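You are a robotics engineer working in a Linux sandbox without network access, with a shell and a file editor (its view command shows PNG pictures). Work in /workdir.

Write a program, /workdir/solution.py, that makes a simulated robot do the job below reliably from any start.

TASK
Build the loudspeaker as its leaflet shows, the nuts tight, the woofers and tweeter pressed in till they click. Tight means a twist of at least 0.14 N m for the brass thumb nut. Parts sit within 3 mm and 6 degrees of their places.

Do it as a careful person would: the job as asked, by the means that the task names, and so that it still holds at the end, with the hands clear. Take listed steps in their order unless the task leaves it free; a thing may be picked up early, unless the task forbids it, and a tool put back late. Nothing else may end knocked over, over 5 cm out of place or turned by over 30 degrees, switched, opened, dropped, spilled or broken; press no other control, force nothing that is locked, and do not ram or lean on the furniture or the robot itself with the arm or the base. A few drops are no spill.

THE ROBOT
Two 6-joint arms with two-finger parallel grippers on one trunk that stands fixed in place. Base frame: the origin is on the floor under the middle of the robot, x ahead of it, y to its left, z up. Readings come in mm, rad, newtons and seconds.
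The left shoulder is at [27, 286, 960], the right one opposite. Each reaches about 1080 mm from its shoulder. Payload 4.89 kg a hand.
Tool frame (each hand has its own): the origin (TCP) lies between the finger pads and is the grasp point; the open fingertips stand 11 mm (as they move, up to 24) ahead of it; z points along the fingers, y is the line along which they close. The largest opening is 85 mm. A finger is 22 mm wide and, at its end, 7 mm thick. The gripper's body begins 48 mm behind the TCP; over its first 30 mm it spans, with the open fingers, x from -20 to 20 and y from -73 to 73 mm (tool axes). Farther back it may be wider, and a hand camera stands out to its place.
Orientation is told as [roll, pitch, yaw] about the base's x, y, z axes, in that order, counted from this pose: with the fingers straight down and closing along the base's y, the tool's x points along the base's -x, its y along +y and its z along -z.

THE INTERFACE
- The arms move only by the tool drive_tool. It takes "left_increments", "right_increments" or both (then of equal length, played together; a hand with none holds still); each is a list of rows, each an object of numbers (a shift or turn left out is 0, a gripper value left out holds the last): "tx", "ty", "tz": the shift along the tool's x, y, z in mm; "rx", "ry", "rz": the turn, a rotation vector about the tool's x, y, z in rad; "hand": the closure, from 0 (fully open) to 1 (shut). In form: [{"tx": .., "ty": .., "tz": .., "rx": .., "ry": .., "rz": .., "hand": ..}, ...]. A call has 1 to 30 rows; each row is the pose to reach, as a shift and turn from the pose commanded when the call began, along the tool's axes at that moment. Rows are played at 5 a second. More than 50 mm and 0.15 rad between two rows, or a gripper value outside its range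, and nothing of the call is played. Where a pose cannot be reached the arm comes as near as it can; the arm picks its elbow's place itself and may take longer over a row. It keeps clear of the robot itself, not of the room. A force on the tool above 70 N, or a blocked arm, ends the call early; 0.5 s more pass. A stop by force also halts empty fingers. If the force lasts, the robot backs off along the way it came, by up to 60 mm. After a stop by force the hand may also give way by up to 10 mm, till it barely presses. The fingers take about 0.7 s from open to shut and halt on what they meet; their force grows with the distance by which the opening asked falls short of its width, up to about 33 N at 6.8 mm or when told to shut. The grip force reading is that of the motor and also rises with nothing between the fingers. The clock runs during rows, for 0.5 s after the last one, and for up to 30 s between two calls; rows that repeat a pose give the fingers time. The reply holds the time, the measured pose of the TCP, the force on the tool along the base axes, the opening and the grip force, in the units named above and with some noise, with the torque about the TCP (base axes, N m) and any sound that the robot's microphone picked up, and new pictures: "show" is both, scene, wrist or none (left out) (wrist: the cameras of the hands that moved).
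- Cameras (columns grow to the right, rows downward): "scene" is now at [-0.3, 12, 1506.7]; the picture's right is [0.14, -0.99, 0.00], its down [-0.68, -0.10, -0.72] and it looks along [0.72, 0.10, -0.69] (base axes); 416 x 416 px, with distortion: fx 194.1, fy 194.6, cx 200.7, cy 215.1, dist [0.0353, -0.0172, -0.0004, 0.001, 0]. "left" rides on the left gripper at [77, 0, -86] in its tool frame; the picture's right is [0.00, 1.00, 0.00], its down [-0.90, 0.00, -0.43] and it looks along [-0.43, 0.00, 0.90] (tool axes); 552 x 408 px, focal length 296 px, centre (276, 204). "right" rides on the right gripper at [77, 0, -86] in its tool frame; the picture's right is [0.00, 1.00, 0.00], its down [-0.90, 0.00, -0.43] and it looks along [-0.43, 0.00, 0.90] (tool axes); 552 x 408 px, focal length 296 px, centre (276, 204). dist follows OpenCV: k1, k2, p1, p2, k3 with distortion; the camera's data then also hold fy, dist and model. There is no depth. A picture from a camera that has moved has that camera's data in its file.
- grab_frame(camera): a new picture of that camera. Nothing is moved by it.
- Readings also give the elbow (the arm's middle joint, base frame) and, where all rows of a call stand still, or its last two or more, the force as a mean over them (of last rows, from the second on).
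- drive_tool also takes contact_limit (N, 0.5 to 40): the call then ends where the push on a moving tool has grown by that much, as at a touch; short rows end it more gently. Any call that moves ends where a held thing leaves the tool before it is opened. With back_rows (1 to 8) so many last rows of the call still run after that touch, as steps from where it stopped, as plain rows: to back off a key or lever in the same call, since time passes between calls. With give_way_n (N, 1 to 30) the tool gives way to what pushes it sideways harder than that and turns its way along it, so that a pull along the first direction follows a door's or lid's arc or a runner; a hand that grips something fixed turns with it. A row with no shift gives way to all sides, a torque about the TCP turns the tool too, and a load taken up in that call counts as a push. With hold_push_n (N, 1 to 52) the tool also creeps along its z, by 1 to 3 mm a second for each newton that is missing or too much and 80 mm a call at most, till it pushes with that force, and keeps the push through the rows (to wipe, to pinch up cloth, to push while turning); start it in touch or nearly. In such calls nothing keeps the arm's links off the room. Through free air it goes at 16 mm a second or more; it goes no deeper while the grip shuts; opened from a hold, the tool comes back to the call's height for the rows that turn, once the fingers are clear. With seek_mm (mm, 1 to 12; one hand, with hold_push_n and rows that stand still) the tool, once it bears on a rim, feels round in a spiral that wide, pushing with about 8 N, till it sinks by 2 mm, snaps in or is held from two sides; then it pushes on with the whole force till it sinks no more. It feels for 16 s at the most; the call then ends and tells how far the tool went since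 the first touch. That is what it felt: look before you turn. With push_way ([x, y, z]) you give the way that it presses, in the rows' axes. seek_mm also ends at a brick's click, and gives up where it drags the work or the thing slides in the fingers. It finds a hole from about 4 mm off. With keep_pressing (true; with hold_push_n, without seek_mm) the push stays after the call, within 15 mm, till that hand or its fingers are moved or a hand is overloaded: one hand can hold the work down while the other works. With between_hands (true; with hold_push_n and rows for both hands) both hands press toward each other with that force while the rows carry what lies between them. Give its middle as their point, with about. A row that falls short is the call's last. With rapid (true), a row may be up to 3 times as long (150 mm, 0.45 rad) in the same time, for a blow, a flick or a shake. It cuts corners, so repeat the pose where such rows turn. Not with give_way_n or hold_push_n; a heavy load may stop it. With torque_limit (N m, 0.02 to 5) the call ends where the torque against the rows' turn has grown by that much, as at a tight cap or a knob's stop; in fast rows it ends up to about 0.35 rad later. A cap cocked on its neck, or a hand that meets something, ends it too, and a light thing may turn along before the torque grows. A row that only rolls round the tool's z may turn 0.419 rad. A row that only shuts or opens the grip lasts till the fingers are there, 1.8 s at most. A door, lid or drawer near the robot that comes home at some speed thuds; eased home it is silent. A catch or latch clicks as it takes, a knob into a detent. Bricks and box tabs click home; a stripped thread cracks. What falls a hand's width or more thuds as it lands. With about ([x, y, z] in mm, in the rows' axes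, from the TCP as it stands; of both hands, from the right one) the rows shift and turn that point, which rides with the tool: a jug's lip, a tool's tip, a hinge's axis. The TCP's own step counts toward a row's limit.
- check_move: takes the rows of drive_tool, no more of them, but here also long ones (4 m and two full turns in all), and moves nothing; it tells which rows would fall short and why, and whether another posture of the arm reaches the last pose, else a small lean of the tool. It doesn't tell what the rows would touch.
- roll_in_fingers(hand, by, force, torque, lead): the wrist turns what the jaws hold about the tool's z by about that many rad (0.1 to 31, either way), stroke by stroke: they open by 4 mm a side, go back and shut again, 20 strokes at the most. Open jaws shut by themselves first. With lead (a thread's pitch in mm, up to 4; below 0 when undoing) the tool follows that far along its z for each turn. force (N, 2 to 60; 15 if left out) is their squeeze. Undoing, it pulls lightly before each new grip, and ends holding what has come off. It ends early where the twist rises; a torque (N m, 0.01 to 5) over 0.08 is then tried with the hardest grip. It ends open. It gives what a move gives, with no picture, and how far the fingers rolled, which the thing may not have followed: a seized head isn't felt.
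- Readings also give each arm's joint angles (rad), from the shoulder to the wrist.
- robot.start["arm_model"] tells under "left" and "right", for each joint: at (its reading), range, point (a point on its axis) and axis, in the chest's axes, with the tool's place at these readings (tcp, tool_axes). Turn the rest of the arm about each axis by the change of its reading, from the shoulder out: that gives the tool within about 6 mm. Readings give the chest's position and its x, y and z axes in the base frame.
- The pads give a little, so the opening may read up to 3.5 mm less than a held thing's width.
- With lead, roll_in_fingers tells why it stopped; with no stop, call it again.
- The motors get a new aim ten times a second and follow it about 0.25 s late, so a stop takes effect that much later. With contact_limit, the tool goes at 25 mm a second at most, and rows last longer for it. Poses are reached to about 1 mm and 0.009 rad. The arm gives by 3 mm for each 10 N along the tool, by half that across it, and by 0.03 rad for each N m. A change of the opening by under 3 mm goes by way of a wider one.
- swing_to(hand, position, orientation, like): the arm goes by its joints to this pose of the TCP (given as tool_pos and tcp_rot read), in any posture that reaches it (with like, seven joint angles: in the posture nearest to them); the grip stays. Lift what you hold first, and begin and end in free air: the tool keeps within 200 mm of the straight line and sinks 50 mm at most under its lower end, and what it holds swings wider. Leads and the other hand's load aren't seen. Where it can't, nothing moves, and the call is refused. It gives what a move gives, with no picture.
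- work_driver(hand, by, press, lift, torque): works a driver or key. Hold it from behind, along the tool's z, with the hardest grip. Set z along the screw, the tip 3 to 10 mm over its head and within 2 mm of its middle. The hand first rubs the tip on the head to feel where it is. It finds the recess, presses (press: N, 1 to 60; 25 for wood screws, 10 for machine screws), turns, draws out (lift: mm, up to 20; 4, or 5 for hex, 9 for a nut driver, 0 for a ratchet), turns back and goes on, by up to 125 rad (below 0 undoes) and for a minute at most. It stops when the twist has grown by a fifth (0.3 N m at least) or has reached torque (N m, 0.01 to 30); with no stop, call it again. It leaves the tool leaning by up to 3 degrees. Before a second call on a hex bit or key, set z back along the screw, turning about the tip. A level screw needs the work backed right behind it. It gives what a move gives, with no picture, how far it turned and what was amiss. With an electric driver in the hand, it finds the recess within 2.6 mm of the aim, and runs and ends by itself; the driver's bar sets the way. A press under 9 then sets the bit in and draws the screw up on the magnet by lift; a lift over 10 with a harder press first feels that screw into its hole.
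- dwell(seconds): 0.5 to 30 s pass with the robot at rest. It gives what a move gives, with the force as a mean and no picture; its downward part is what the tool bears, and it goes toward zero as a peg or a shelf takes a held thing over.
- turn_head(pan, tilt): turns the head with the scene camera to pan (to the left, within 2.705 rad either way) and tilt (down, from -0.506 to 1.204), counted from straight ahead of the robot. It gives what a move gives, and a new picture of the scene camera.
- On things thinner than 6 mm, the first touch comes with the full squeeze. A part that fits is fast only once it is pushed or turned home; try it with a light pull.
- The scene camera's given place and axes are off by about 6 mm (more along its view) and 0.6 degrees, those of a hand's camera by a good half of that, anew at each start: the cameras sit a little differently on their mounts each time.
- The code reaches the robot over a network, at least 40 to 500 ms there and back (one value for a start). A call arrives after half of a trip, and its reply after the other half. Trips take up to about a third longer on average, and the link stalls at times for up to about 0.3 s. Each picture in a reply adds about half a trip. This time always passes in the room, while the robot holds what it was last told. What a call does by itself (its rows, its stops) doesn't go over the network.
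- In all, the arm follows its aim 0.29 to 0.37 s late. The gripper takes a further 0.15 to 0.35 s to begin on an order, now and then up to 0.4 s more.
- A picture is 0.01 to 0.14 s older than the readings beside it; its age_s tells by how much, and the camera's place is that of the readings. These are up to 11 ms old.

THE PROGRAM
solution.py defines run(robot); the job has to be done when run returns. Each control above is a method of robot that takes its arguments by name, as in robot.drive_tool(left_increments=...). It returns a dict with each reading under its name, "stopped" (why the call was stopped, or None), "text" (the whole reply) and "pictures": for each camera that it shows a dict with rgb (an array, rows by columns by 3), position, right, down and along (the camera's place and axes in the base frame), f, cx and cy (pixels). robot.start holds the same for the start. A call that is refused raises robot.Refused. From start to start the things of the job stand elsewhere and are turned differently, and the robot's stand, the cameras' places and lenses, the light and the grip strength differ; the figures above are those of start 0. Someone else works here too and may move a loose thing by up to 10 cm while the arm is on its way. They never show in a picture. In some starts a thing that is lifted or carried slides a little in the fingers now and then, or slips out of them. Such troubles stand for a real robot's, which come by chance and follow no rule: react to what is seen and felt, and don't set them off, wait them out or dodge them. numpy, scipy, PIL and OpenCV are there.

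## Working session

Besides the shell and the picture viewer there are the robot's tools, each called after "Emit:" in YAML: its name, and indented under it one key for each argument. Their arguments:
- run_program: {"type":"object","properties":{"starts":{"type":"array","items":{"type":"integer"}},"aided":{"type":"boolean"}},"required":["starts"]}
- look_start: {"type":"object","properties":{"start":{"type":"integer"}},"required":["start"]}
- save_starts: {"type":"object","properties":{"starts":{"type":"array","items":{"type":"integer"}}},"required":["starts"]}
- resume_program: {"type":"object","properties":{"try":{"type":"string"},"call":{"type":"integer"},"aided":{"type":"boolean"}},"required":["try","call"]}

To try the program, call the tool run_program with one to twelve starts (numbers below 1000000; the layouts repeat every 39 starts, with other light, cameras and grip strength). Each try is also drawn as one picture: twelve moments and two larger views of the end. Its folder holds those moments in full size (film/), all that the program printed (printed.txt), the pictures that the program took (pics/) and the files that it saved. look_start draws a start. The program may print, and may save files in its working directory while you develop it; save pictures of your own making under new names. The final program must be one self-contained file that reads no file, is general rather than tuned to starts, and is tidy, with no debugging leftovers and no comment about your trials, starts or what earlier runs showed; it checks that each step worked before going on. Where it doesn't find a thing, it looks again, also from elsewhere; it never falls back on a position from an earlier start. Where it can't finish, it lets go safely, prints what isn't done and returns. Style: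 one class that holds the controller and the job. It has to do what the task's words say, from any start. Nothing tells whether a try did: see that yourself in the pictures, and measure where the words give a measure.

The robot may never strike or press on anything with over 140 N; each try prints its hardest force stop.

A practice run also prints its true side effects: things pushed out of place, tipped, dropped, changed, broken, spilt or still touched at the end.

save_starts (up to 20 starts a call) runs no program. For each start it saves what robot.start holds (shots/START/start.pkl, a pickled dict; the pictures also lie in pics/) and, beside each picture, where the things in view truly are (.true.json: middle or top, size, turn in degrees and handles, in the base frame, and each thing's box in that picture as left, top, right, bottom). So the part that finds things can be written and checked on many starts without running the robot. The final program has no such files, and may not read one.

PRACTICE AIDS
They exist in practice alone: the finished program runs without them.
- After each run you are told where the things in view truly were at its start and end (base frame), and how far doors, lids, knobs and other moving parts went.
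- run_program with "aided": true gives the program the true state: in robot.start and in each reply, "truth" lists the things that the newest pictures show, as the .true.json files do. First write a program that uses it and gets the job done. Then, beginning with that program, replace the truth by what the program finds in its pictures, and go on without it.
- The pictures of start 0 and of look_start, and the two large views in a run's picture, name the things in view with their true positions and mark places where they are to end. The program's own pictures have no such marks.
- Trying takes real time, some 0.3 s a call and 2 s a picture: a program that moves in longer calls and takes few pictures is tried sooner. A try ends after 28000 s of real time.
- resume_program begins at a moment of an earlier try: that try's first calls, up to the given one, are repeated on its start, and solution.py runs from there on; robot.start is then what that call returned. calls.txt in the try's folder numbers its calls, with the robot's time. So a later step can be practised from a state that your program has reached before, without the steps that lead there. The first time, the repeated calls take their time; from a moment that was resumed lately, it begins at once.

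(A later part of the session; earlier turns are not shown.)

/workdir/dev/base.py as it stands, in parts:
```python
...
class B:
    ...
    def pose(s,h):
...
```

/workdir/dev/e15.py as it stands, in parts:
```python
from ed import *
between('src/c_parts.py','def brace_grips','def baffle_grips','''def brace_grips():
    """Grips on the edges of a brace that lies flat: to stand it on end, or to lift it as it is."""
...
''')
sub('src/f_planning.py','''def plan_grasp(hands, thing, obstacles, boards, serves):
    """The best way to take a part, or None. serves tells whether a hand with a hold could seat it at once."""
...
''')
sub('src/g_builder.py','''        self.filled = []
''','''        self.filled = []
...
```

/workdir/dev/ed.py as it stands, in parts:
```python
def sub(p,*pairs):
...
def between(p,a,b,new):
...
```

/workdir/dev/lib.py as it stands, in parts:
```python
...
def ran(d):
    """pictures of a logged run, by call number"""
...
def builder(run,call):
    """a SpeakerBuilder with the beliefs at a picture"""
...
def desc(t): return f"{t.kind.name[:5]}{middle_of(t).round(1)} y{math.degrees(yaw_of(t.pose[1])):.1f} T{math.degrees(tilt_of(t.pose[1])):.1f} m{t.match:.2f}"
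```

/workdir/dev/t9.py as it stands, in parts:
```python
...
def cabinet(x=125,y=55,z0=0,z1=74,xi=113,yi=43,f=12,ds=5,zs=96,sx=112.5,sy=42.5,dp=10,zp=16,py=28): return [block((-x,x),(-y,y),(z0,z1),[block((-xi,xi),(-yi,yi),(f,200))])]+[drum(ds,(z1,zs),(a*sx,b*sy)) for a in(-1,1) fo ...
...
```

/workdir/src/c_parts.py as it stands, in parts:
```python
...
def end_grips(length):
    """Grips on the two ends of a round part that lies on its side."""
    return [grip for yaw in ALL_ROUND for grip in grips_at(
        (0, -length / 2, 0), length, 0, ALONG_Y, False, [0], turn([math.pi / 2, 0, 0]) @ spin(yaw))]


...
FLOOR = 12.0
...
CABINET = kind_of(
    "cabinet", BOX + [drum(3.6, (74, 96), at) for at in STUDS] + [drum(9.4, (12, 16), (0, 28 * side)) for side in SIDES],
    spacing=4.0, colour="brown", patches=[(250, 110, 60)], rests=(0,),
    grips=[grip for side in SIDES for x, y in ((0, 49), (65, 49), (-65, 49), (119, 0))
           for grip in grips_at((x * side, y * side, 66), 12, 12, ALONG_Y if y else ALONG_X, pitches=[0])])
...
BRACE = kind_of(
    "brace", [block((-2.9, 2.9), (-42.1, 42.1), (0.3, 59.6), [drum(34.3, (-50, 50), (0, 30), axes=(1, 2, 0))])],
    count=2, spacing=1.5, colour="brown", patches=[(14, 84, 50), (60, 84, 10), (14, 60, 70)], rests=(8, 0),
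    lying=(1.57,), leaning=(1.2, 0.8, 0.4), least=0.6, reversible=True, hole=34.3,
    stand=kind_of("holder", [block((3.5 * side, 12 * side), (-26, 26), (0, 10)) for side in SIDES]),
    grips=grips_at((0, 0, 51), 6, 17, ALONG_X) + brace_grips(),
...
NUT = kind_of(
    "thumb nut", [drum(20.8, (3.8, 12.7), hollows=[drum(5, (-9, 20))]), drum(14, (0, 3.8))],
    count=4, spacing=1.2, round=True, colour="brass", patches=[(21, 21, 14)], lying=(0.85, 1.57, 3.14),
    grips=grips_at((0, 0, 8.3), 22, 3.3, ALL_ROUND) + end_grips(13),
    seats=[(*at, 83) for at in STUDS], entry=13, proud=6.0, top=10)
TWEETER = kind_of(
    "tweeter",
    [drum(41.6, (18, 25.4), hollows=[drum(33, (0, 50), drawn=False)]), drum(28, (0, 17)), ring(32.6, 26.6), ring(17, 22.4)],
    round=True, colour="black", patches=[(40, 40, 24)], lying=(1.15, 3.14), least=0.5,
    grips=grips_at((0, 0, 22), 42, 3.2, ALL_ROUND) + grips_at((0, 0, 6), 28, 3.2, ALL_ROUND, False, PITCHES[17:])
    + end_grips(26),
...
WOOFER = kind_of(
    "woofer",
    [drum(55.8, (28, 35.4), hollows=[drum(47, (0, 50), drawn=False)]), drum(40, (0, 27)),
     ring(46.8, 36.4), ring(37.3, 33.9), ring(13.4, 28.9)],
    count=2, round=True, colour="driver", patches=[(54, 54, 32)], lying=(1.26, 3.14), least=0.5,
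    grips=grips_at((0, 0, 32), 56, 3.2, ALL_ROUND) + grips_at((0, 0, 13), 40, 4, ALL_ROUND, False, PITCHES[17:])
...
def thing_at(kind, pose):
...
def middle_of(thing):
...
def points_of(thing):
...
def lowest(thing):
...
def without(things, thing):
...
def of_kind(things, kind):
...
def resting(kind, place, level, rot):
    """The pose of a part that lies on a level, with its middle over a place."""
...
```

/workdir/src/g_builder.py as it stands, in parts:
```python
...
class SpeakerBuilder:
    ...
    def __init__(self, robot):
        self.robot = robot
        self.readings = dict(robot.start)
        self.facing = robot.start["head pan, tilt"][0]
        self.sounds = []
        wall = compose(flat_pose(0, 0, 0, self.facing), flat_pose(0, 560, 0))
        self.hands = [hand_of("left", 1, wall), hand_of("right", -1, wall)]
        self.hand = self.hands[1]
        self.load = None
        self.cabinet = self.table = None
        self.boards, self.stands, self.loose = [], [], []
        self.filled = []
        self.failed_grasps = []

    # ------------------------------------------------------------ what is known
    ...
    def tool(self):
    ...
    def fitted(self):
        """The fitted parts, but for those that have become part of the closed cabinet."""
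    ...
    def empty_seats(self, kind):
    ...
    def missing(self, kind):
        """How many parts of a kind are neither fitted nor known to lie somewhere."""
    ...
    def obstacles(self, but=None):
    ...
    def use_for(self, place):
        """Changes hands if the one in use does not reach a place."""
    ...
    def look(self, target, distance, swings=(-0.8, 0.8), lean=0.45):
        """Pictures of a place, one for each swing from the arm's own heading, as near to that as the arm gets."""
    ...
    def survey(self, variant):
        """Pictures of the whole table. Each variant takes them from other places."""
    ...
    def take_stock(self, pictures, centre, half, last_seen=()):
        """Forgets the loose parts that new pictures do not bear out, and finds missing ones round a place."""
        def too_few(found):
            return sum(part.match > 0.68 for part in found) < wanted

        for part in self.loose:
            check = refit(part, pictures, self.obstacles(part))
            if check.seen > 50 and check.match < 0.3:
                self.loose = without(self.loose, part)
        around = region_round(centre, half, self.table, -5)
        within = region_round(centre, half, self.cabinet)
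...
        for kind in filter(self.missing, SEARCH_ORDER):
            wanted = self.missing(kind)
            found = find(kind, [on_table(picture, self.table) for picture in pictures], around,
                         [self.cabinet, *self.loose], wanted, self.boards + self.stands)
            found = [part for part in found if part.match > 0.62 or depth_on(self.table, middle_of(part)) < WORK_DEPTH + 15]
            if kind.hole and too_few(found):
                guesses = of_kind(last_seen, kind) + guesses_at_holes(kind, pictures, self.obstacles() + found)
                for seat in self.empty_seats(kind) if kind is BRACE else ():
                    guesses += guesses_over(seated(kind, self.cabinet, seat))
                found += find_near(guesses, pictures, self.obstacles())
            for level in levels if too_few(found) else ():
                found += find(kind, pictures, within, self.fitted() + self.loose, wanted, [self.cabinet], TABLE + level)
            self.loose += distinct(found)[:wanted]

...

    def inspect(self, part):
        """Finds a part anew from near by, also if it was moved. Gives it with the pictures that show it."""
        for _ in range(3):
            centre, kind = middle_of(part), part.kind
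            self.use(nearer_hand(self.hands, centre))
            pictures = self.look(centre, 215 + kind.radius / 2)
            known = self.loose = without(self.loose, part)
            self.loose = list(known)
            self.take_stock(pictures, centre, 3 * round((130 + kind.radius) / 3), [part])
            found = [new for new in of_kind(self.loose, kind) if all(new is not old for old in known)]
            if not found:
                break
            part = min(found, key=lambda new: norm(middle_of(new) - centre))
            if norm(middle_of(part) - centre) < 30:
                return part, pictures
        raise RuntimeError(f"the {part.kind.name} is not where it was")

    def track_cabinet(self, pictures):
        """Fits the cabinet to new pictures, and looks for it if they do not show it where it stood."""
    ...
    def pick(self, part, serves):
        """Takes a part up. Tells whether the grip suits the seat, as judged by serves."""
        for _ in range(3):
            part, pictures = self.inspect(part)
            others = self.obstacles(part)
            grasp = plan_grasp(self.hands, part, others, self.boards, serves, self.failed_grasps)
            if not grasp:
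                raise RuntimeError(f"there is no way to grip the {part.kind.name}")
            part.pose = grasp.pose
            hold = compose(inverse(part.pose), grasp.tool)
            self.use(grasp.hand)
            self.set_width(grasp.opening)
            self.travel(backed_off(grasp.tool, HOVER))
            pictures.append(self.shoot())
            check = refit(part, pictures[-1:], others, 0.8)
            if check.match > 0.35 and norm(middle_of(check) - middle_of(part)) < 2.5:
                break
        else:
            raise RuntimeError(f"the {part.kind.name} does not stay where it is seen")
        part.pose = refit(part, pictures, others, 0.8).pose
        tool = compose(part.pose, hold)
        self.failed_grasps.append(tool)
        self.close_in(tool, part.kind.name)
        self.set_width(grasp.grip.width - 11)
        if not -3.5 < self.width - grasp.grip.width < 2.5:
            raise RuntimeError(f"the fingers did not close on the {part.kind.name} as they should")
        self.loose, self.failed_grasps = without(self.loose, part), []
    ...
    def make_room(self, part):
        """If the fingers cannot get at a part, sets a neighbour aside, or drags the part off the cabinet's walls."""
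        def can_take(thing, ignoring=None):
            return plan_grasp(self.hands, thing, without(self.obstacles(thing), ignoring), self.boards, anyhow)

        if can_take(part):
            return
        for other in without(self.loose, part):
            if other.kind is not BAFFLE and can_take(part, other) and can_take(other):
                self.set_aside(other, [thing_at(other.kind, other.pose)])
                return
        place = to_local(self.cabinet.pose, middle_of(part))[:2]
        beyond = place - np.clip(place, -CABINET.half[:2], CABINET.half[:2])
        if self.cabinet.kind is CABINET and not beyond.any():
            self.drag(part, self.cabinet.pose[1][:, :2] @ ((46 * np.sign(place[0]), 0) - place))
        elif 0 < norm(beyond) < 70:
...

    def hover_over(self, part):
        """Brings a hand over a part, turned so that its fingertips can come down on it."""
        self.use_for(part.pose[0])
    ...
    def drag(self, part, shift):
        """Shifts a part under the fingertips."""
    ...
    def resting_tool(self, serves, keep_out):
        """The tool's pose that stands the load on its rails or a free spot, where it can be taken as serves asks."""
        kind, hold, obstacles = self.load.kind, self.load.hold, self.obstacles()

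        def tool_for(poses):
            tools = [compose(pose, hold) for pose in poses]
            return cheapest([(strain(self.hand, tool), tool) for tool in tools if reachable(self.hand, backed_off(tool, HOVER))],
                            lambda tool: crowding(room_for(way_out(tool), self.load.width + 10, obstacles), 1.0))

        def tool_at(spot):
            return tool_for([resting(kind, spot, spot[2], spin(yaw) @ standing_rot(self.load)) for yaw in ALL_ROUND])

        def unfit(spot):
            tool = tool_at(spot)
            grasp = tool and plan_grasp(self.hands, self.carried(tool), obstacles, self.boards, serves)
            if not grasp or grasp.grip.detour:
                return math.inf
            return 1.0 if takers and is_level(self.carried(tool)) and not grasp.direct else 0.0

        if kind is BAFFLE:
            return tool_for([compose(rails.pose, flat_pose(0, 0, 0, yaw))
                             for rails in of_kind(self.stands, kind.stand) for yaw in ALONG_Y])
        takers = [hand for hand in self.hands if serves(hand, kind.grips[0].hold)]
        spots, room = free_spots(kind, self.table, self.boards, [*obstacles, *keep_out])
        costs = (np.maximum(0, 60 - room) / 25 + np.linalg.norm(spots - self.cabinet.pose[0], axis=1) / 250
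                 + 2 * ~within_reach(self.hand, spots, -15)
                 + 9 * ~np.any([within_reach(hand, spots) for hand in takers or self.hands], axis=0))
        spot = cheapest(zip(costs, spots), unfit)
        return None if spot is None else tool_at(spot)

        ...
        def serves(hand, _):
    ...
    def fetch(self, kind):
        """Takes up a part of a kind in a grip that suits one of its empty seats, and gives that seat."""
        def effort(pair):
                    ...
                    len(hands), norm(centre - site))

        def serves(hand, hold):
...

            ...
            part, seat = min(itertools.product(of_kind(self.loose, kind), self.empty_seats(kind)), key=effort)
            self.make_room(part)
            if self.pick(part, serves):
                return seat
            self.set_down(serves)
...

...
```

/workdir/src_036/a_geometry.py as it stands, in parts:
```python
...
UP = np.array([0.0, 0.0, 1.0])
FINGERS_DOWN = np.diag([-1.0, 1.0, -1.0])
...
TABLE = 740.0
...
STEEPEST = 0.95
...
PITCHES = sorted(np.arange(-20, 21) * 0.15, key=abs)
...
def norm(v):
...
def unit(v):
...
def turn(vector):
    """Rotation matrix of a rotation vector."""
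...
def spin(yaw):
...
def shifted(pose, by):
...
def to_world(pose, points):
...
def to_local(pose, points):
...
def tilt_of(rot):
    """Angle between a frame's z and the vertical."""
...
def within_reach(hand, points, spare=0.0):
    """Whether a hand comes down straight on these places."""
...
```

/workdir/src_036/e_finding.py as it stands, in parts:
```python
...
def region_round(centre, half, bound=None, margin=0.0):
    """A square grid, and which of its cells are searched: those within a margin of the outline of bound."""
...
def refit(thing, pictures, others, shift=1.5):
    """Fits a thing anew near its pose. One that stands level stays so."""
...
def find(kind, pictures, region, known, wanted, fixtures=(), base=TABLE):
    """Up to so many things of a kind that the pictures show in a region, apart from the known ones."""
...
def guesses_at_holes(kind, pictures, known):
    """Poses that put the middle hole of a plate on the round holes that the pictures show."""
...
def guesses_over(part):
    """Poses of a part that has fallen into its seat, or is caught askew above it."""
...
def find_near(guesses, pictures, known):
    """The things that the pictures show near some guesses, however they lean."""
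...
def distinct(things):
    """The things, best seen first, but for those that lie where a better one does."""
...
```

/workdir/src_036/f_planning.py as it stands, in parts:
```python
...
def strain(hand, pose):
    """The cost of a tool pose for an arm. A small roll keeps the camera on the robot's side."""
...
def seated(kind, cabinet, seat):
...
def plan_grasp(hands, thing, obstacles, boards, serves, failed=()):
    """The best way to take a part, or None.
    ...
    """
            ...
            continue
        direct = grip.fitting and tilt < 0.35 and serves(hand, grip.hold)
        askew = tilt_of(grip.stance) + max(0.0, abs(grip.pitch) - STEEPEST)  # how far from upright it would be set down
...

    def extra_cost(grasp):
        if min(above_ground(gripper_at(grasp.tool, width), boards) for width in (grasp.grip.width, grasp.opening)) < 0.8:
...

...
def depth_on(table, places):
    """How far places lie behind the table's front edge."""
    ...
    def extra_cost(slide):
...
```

```bash
cd /workdir; grep -h -E "inspect -> (woofe|tweet)" runs/035*/log.txt | awk '{ if (match($0,/\[[^]]*\]/)) { split(substr($0,RSTART+1,RLENGTH-2),a," "); if (a[3]>800) print } }' | sed -E 's/ +/ /g' | cut -c1-110; cd dev; cat > e16.py <<'EOF'
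from ed import *
sub('src/c_parts.py','ALONG_Y, False, [0], turn([math.pi / 2, 0, 0]) @ spin(yaw))]','ALONG_Y, False, PITCHES[:7:2] + PITCHES[1:7:2], turn([math.pi / 2, 0, 0]) @ spin(yaw))]')
sub('src/c_parts.py','PITCHES[:7:2] + PITCHES[1:7:2]','PITCHES[:9]')
between('src/f_planning.py','        direct = grip.fitting and tilt','    def extra_cost(grasp)','''        fits = grip.fitting and tilt < 0.35 and serves(hand, grip.hold)
        askew = tilt_of(grip.stance) + max(0.0, abs(grip.pitch) - STEEPEST)  # from upright, once it is set down
        regrips = 4 + 2 * math.hypot(tilt, grip.pitch) + 6 * askew + 8 * grip.detour
        cost = strain(hand, tool) + 2 * abs(tool[1][2, 1])
        for rise, aside, play in itertools.product((0, 1.5, 3, 4.5), (0, -5, 5) if thing.kind is NUT else (0,), (14, 8)):
            direct = fits and not aside
            options.append((cost + regrips * (not direct) + rise / 3 + abs(aside) + (14 - play) / 12, SimpleNamespace(
                hand=hand, pose=pose, tool=shifted(tool, rise * UP + aside * tool[1][:, 0]), grip=grip,
                opening=grip.width + play, direct=direct)))

''')
between('src/g_builder.py','            if kind.hole and too_few(found):','    def inspect(','''            if too_few(found):
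                again = [refit(part, pictures, self.obstacles(), 3.0) for part in of_kind(last_seen, kind)]
                found += [part for part in again if part.match > kind.least + 0.06 and lowest(part) > TABLE - 4]
            if too_few(found):
                found += self.find_fallen(kind, pictures, region_round(centre, half, self.cabinet), found)
            self.loose += distinct(found)[:wanted]

    def find_fallen(self, kind, pictures, region, found):
        """Parts of a kind that lie in or on the cabinet, and plates that lean anywhere."""
        if kind.hole:
            guesses = guesses_at_holes(kind, pictures, self.obstacles() + found)
            for seat in self.empty_seats(kind) if kind is BRACE else ():
                guesses += guesses_over(seated(kind, self.cabinet, seat))
            return find_near(guesses, pictures, self.obstacles())
        known, wanted = self.fitted() + self.loose, self.missing(kind)
        return [part for level in ((FLOOR, 30, 74) if self.cabinet.kind is CABINET else (83, 58))
                for part in find(kind, pictures, region, known, wanted, [self.cabinet], TABLE + level)
                if part.match > 0.64 or not kind.clicks]  # an empty hole looks somewhat like a driver

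    def search(self, kind):
        """Looks into the cabinet, and then all over the table, while a part of a kind is missing."""
        for variant in range(4):
            if not self.missing(kind) or self.vain_searches.count(kind.name) > 1:
                return
            if variant:
                pictures = self.survey(variant - 1)
            else:
                self.use_for(self.cabinet.pose[0])
                pictures = self.look(middle_of(self.cabinet), 290, (-1.2, 0.0, 1.2), 0.3)
            self.track_cabinet(pictures)
            self.take_stock(pictures, self.cabinet.pose[0], 690)
        if self.missing(kind):
            self.vain_searches.append(kind.name)

''')
sub('src/g_builder.py','''        within = region_round(centre, half, self.cabinet)
        levels = (FLOOR, 30, 74) if self.cabinet.kind is CABINET else (83, 58)
''','','        self.failed_grasps = []\n','        self.failed_grasps, self.vain_searches = [], []\n',
'''        for _ in range(3):
            part, pictures = self.inspect(part)''','''        for _ in range(5):
            part, pictures = self.inspect(part)''',
'''                raise RuntimeError(f"there is no way to grip the {part.kind.name}")
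''','''                self.make_room(part)
                continue
''','does not stay where it is seen','cannot be got at','            self.make_room(part)\n            if self.pick','            if self.pick',
'''        """If the fingers cannot get at a part, sets a neighbour aside, or drags the part off the cabinet's walls."""''',
'''        """Frees a part that the fingers cannot get at: sets a neighbour aside, or drags it off the cabinet's walls."""''',
'''        if can_take(part):
            return
''','','''            self.drag(part, self.cabinet.pose[1][:, :2] @ (42 * unit(beyond)))
''','''            self.drag(part, self.cabinet.pose[1][:, :2] @ (42 * unit(beyond)))
        else:
            raise RuntimeError(f"there is no way to grip the {part.kind.name}")
''','''                 + 2 * ~within_reach(self.hand, spots, -15)
''','''                 + np.maximum(0, 130 - depth_on(self.table, spots)) / 60 + 2 * ~within_reach(self.hand, spots, -15)
''')
EOF
python e16.py; cat > t43.py <<'EOF'
from lib import *
def stock(run,a,b,kind,inspect=False):
    D,P=ran(run); ks=[k for k in P if a<k<=b]; s,_=builder(run,ks[0]); pics=[P[k] for k in ks]; t0=time.time()
    if inspect:
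        part=min(of_kind(s.loose,kind),key=lambda t:norm(middle_of(t)-pics[0].tool[0])); s.loose=without(s.loose,part); s.take_stock(pics,middle_of(part),165,[part])
    else: s.take_stock(pics,s.cabinet.pose[0],270)
    print(run,ks,f'{time.time()-t0:.0f}s',[desc(t) for t in of_kind(s.loose,kind) if t.match],flush=True); return s
if sys.argv[1]=='a':
    stock('036_start134',466,471,WOOFER,1); stock('036_start134',525,529,WOOFER,1); stock('036_start134',563,569,WOOFER,1)
    stock('036_start133',413,420,TWEETER); stock('036_start133',429,436,TWEETER); stock('036_start133',446,453,TWEETER); stock('036_start133',456,463,TWEETER)
    stock('036_start138',159,165,BRACE); stock('035_start123',626,632,WOOFER)
else:
    s,P=builder('036_start129',308); rng=np.random.default_rng(0)
    for tilt in (0,.85,1.57,3.14):
        o=[]
        for yaw,g in ((0,.5),(1.57,.5),(4.7,.5),(.8,2),(0,6)):
            rot=s.cabinet.pose[1]@spin(yaw)@turn([0,tilt,0]); side=np.sign(to_local(s.cabinet.pose,np.zeros(3))[1])
            t=thing_at(NUT,resting(NUT,to_world(s.cabinet.pose,(-30,side*70,0)),TABLE,rot)); d=(side*to_local(s.cabinet.pose,points_of(t))[:,1]).min()-55-g
            t.pose=shifted(t.pose,s.cabinet.pose[1]@(0,-side*d,0)); t0=time.time()
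            q=plan_grasp(s.hands,t,[s.cabinet],s.boards,anyhow); o.append((f'w{q.grip.width} T{math.degrees(tilt_of(q.tool[1]@FINGERS_DOWN)):.0f}' if q else 'NONE')+f' {time.time()-t0:.0f}s')
        print(tilt,' | '.join(o),flush=True)
EOF
export OMP_NUM_THREADS=1; (timeout 170 python t43.py a > /tmp/a.txt 2>&1 &  timeout 170 python t43.py b > /tmp/b.txt 2>&1; wait); cat /tmp/a.txt /tmp/b.txt
```

```text
 #645 inspect -> woofe[779.9 169.1 842. ] y-153.0 T175.0 m0.51 ERR[-0.1 -0.9 28. ] y-0.0 T0 (3.1s)
 #653 inspect -> woofe[778.7 171.5 818.2] y0.0 T0.0 m0.52 ERR[-1.3 1.5 4.2] y0.0 T0 (3.6s)
 #590 inspect -> tweet[741.3 -28.9 820.3] y0.0 T0.3 m0.65 ERR[ 0.3 0.1 -0.7] y0.0 T0 (4.8s)
 #636 inspect -> woofe[693.9 -85.7 818.2] y-0.0 T0.0 m0.52 ERR[-0.1 -1.7 4.2] y0.0 T0 (6.1s)
 #654 inspect -> woofe[692.9 -83.3 818.2] y-0.0 T0.0 m0.53 ERR[-1.1 0.7 4.2] y0.0 T0 (5.8s)
 #671 inspect -> woofe[693.8 -85.4 818.2] y-0.0 T0.0 m0.53 ERR[-0.2 -1.4 4.2] y0.0 T0 (5.3s)
 #688 inspect -> woofe[693.7 -84.3 818.2] y0.0 T0.0 m0.51 ERR[-0.3 -0.3 4.2] y0.0 T0 (5.3s)
 #704 inspect -> woofe[693.4 -85.2 818.2] y-0.0 T0.0 m0.52 ERR[-0.6 -1.2 4.2] y0.0 T0 (5.7s)
 #745 inspect -> woofe[804.2 -1.6 841.2] y-0.0 T0.0 m0.71 ERR[ 0.2 0.4 -0.8] y0.0 T0 (5.2s)
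 #514 inspect -> tweet[771. 50. 837.6] y0.0 T2.1 m0.64 ERR[0. 0. 0.6] y0.0 T0 (3.7s)
 #566 inspect -> woofe[809.3 -58.9 842.2] y0.0 T0.2 m0.71 ERR[0.3 0.1 0.2] y-0.0 T0 (3.9s)
 #688 inspect -> woofe[803. -48. 841.] y-52.8 T176.0 m0.52 ERR[ 1. -0. 27.] y0.0 T0 (1.1s)
 #741 inspect -> woofe[789. -43.2 850.6] y0.0 T0.4 m0.72 ERR[ 0. -0.2 -0.4] y0.0 T0 (1.3s)
 #784 inspect -> woofe[782.5 94.8 818.2] y-0.0 T0.0 m0.53 ERR[-0.5 -0.2 4.2] y0.0 T0 (2.6s)
 #818 inspect -> woofe[782.7 96.5 818.2] y0.0 T0.0 m0.55 ERR[-0.3 1.5 4.2] y0.0 T0 (2.2s)
 #860 inspect -> woofe[782.2 96.2 818.2] y-0.0 T0.0 m0.54 ERR[-0.8 2.2 4.2] y0.0 T0 (2.3s)
 #899 inspect -> woofe[783.2 95.3 818.2] y-0.0 T0.0 m0.52 ERR[-0.8 0.3 4.2] y0.0 T0 (3.9s)
036_start134 [469, 471] 2s ['woofe[ 769.8 -336.9  762.1] y-0.0 T16.1 m0.65']
036_start134 [527, 529] 2s ['woofe[ 769.5 -337.2  762. ] y-0.4 T16.0 m0.65']
036_start134 [567, 569] 2s ['woofe[ 769.5 -337.   762.6] y-0.2 T16.4 m0.64']
036_start133 [418, 420] 5s []
036_start133 [431, 433, 435] 10s []
036_start133 [448, 450, 452] 9s []
036_start133 [461, 463] 6s []
036_start138 [163, 165] 4s []
035_start123 [630, 632] 8s ['woofe[694.4 -83.9 813.9] y0.0 T0.1 m0.78']
0 w22 T43 7s | w22 T52 7s | w22 T52 7s | w22 T26 6s | w22 T17 2s
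0.85 NONE 13s | w22 T40 1s | w22 T11 4s | NONE 11s | w13 T46 13s
1.57 w13 T30 6s | w22 T38 2s | NONE 15s | NONE 18s | w13 T15 3s
3.14 w22 T17 10s | w22 T17 10s | w22 T17 10s | w22 T25 3s | w22 T25 2s
```

```bash
cd /workdir && cat dev/build.sh && ls src && dev/build.sh final && wc solution.py && awk 'length>120{print FNR": "length}' solution.py | wc -l && cat src/a_geometry.py src/b_solids.py
```

```text
#!/bin/bash
# build.sh        -> solution.py with logging;  build.sh final -> the clean file
cd /workdir; cat src/*.py > solution.py; [ "$1" = final ] || cat dev/wrap.py >> solution.py
python -m py_compile solution.py && python -m pyflakes solution.py 2>/dev/null; wc -l solution.py
a_geometry.py
b_solids.py
c_parts.py
d_vision.py
e_finding.py
f_planning.py
g_builder.py
1887 solution.py
 1887 11083 94045 solution.py
24
"""Builds the loudspeaker of the leaflet: crossover, pads, braces, baffle, thumb nuts, drivers.

Lengths are in mm, angles in rad, forces in N. A pose is a pair (position, rotation matrix).
"""
import functools
import itertools
import math
import re
from types import SimpleNamespace

import cv2
import numpy as np
from scipy.spatial import ConvexHull
from scipy.spatial.transform import Rotation

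SIDES = (-1, 1)
UP = np.array([0.0, 0.0, 1.0])
FINGERS_DOWN = np.diag([-1.0, 1.0, -1.0])
CAMERA_AT = np.array([76.8, 0.0, -85.8])
CAMERA_AXES = np.array([[0.0, 1.0, 0.0], [-0.9026, 0.0, -0.4305], [-0.4305, 0.0, 0.9026]]).T
SIGHT_LEAN = 0.27  # from the tool's z to the middle of what the camera sees past the fingers
ARM_SPAN = 817.0
ROLL_RANGE = 2.95
MOUNT_SLACK = np.array([4.0, 4.0, 4.0, 0.01, 0.01, 0.01])
TABLE = 740.0
FARTHEST = 1160.0
CELL = 3.0
LEAST_MATCH = 0.4
EASY_REACH = 888.0
CLEAR_HEIGHT = TABLE + 110.0
HOVER = 40.0
STEEPEST = 0.95
EASY_LEAN = 0.85
PITCHES = sorted(np.arange(-20, 21) * 0.15, key=abs)
PAST = (np.array([-50.0, 0.0, -100.0]), np.eye(3))  # the tool's step to where its camera sees what was under it
OPEN = 85.0
WORK_DEPTH = 370.0  # from the table's front edge; the leaflet stands behind
NUDGES = [(0.33 * k ** 0.5 + 0.02 * k) * np.array([math.cos(2.4 * k), math.sin(2.4 * k), 0.7 * math.sin(1.7 * k)])
          for k in range(32)]  # a spiral of shifts, each with a turn given as the way of the part's far end
NUT_PITCH = 0.8
NUT_TORQUE = 0.2
AT_REST = (np.zeros(3), np.eye(3))


# ---------------------------------------------------------------- geometry

def norm(v):
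    return float(np.linalg.norm(v))


def unit(v):
    return np.asarray(v, float) / max(norm(v), 1e-12)


def wrap(angle, period=2 * math.pi):
    return (angle + period / 2) % period - period / 2


def turn(vector):
    """Rotation matrix of a rotation vector."""
    return cv2.Rodrigues(np.asarray(vector, float))[0]


def turn_vector(rot):
    return Rotation.from_matrix(rot).as_rotvec()


def spin(yaw):
    c, s = math.cos(yaw), math.sin(yaw)
    return np.array([[c, -s, 0.0], [s, c, 0.0], [0.0, 0.0, 1.0]])


def flat_pose(x, y, z, yaw=0.0):
    return np.array([x, y, z], float), spin(yaw)


def compose(a, b):
    return a[0] + a[1] @ b[0], a[1] @ b[1]


def inverse(a):
    return -a[1].T @ a[0], a[1].T


def shifted(pose, by):
    return pose[0] + by, pose[1]


def to_world(pose, points):
    return np.asarray(points, float) @ pose[1].T + pose[0]


def to_local(pose, points):
    return (np.asarray(points, float) - pose[0]) @ pose[1]


def tilt_of(rot):
    """Angle between a frame's z and the vertical."""
    return math.acos(min(1.0, max(-1.0, rot[2, 2])))


def yaw_and_tilt(rot):
    """Splits a rotation into a yaw, followed by a tilt given as a level rotation vector."""
    axis = np.array([-rot[1, 2], rot[0, 2], 0.0])
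    tilt = (unit(axis) if norm(axis) > 1e-9 else np.array([1.0, 0.0, 0.0])) * tilt_of(rot)
    level = turn(-tilt) @ rot
    return math.atan2(level[1, 0], level[0, 0]), tilt


def yaw_of(rot):
    return yaw_and_tilt(rot)[0]


def upright(rot):
    """A tool's rotation with the same yaw, and the fingers straight down."""
    return spin(yaw_of(rot @ FINGERS_DOWN)) @ FINGERS_DOWN


def row_of(step):
    """A row of drive_tool for a pose in the tool's frame."""
    return dict(zip(("tx", "ty", "tz", "rx", "ry", "rz"), map(float, [*step[0], *turn_vector(step[1])])))


# ---------------------------------------------------------------- arm and gripper

def hand_of(name, side, wall):
    """One arm with its camera. wall is a pose whose y points to the wall that its links must stay short of."""
    return SimpleNamespace(name=name, side=side, shoulder=np.array([60.0, 420.0 * side, 960.0]), wall=wall,
                           mount=np.zeros(6), grey=np.zeros(3))


def arm_state(hand, pose):
    """For a tool pose: the reach to spare, the room to the wall, the wrist's roll and the arm's azimuth."""
    x_axis, z_axis = pose[1][:, 0], pose[1][:, 2]
    wrist = pose[0] - 242.0 * z_axis - hand.shoulder
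    radius = max(math.hypot(wrist[0], wrist[1]), 135.0)
    azimuth = math.atan2(wrist[1], wrist[0]) + hand.side * math.asin(134.0 / radius)
    across = np.array([-math.sin(azimuth), math.cos(azimuth), 0.0])
    ahead = unit([-z_axis[2] * across[1], z_axis[2] * across[0], z_axis[0] * across[1] - z_axis[1] * across[0]])
    forearm = wrist - 100.0 * ahead + hand.side * 134.0 * across
    links = to_local(hand.wall, [hand.shoulder + forearm, pose[0] - 100.0 * z_axis + 20.0 * x_axis])[:, 1]
    return SimpleNamespace(spare=min(ARM_SPAN - norm(forearm), norm(forearm) - 220.0, radius - 250.0),
                           room=min(-links - (46.0, 70.0)), azimuth=azimuth,
                           roll=math.atan2(-pose[1][:, 1] @ ahead, -x_axis @ ahead))


def reachable(hand, pose, spare=6.0):
    arm = arm_state(hand, pose)
    return arm.spare > spare and arm.room > 0 and abs(arm.roll) < ROLL_RANGE


def pulled_in(hand, pose):
    """The pose, shifted toward the shoulder as far as the arm needs."""
    inward = unit((hand.shoulder - pose[0]) * [1, 1, 0])
    for _ in range(60):
        if arm_state(hand, pose).spare > 6:
            break
        pose = shifted(pose, 3 * inward)
    return pose


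def within_reach(hand, points, spare=0.0):
    """Whether a hand comes down straight on these places."""
    return np.linalg.norm((points - hand.shoulder)[..., :2], axis=-1) < EASY_REACH - spare


def nearer_hand(hands, point):
    return min(hands, key=lambda hand: norm((point - hand.shoulder)[:2]))


def heading_to(hand, point):
    way = point - hand.shoulder
    return math.atan2(way[1], way[0])


def tip_length(width):
    """How far the fingertips stand ahead of the TCP at an opening."""
    return float(np.interp(width, [0, 21, 42.5, 53, 64.4, 75, 85], [23.9, 24.0, 22.0, 20.2, 17.7, 14.6, 10.7]))


def viewing_pose(target, distance, heading, lean):
    """Tool pose whose camera looks at target, along heading, leaning by lean from straight down."""
    rot = spin(heading) @ turn([0.0, SIGHT_LEAN - lean, 0.0]) @ FINGERS_DOWN
    along = spin(heading) @ np.array([math.sin(lean), 0.0, -math.cos(lean)])
    return np.asarray(target, float) - distance * along - rot @ CAMERA_AT, rot


def route(hand, start, goal, step):
    """Poses from start to goal on a straight line, rolling the way that the wrist allows."""
    yaw0, tilt0 = yaw_and_tilt(start[1] @ FINGERS_DOWN)
    yaw1, tilt1 = yaw_and_tilt(goal[1] @ FINGERS_DOWN)
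    before, after = arm_state(hand, start), arm_state(hand, goal)
    swing = after.roll + after.azimuth - before.roll - before.azimuth
    swing += wrap(yaw1 - yaw0 - swing)
    count = max(1, math.ceil(norm(goal[0] - start[0]) / step), math.ceil(math.hypot(swing, norm(tilt1 - tilt0)) / 0.125))
    return [(start[0] + k * (goal[0] - start[0]),
             turn(tilt0 + k * (tilt1 - tilt0)) @ spin(yaw0 + k * swing) @ FINGERS_DOWN)
            for k in np.arange(1, count + 1) / count]


# ---------------------------------------------------------------- solids

def block(x, y, z, hollows=(), drawn=True):
    """A box, given by its three ranges. Its edges are looked for in pictures if it is drawn."""
    ranges = np.sort(np.array([x, y, z], float), axis=1)
    return SimpleNamespace(round=False, axes=[0, 1, 2], middle=ranges.mean(1), half=np.ptp(ranges, axis=1) / 2,
                           hollows=hollows, drawn=drawn)


def drum(diameter, z, at=(0.0, 0.0), hollows=(), drawn=True, axes=(0, 1, 2)):
    """A cylinder. Its own x, y and z run along the given axes of the thing."""
    solid = block(*[(c - diameter / 2, c + diameter / 2) for c in at], z, hollows, drawn)
    solid.round, solid.axes = True, list(axes)
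    return solid


def ring(diameter, z):
    """A circle that is only seen."""
    return drum(diameter, (z, z))


def solid_distance(solid, points):
    """Signed distance of points from a solid."""
    off = np.abs(points[..., solid.axes] - solid.middle)
    if solid.round:
        off = np.stack([np.hypot(off[..., 0], off[..., 1]), off[..., 2]], -1) - solid.half[1:]
    else:
        off = off - solid.half
    distance = np.linalg.norm(np.maximum(off, 0.0), axis=-1) + np.minimum(off.max(-1), 0.0)
    for hollow in solid.hollows:
        distance = np.maximum(distance, -solid_distance(hollow, points))
    return distance


def ray_span(solid, points, ways):
    """Where rays enter and leave a solid, hollows aside."""
    start, way = points[:, solid.axes] - solid.middle, ways[:, solid.axes] + 1e-9
    a, b = (-solid.half - start) / way, (solid.half - start) / way
    enter, leave = np.minimum(a, b).max(1), np.maximum(a, b).min(1)
    if solid.round:
        square = (way[:, :2] ** 2).sum(1)
        nearest = -(start[:, :2] * way[:, :2]).sum(1) / square
        chord = np.sqrt(np.maximum(nearest ** 2 - ((start[:, :2] ** 2).sum(1) - solid.half[0] ** 2) / square, 0.0))
        enter, leave = np.maximum(enter, nearest - chord), np.minimum(leave, nearest + chord)
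    return np.maximum(enter, 0.0), leave


def hidden(solids, points, eye):
    """Which points the solids hide from the eye."""
    ways = eye - points
    ways /= np.linalg.norm(ways, axis=1, keepdims=True)
    blocked = np.zeros(len(points), bool)
    for solid in solids:
        enter, leave = ray_span(solid, points, ways)
        through = leave - enter
        for hollow in solid.hollows:
            a, b = ray_span(hollow, points, ways)
            through -= np.maximum(np.minimum(b, leave) - np.maximum(a, enter), 0.0)
        blocked |= through > 0.3
    return blocked


def solid_edges(solid, eye, spacing, parent=None):
    """Points on the edges of a solid and its hollows, with their tangents, outlines for this eye included."""
    half, middle = solid.half, solid.middle
    low, high = middle[2] - half[2], middle[2] + half[2]
    if parent is not None:
        centre, reach = parent.middle[solid.axes[2]], parent.half[solid.axes[2]]
        low, high = max(low, centre - reach), min(high, centre + reach)
    lines, edges = [], []
    if solid.round:
        angles = np.linspace(0, 2 * math.pi, max(10, round(2 * math.pi * half[0] / spacing)), endpoint=False)
        outward = np.stack([np.cos(angles), np.sin(angles), 0 * angles], 1)
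        edges = [(half[0] * outward + [*middle[:2], z], np.cross(UP, outward)) for z in {low, high}]
        off = (eye[solid.axes] - middle)[:2]
        if parent is None and norm(off) > half[0]:
            for side in (-1, 1):
                angle = math.atan2(off[1], off[0]) + side * math.acos(half[0] / norm(off))
                foot = middle[:2] + half[0] * np.array([math.cos(angle), math.sin(angle)])
                lines.append(([*foot, low], [*foot, high]))
    else:
        feet = middle[:2] + half[:2] * np.array([[1, 1], [-1, 1], [-1, -1], [1, -1]])
        for a, b in zip(feet, np.roll(feet, 1, 0)):
            lines += [([*a, low], [*b, low]), ([*a, high], [*b, high]), ([*a, low], [*a, high])]
    for a, b in np.unique(np.reshape(lines, (-1, 2, 3)), axis=0):
        count = round(norm(b - a) / spacing)
        shares = (np.arange(count)[:, None] + 0.5) / max(count, 1)
        edges.append((a + shares * (b - a), np.tile(unit(b - a), (count, 1))))
    back = np.argsort(solid.axes)
    edges = [(points[:, back], tangents[:, back]) for points, tangents in edges]
    return edges + [edge for hollow in solid.hollows if hollow.drawn
                    for edge in solid_edges(hollow, eye, spacing, solid)]


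def finger_solids(width):
    """Palm and fingers at an opening, in the tool's frame."""
    tip, inner = tip_length(width), width / 2
    solids = [block((-20, 20), (-38, 38), (-80, -48))]
    for side in SIDES:
        solids += [block((-11, 11), (side * inner, side * (inner + 7)), (tip - 38, tip)),
                   block((-8, 8), (side * (inner + 7), side * (inner + 14.5)), (tip - 38, tip - 5)),
                   block((-19, 19), (side * (inner - 1), side * (inner + 31)), (-58, tip - 40))]
    return solids


def hand_solids():
    """Knuckles, body, wrist, camera and plug, in the tool's frame."""
    return [block((-19, 19), (-70, 70), (-95, -56)), drum(76, (-170, -80)), drum(100, (-300, -170)),
            block((30, 92), (-15, 15), (-118, -85)), block((-56, 0), (-25, 25), (-122, -84))]
```

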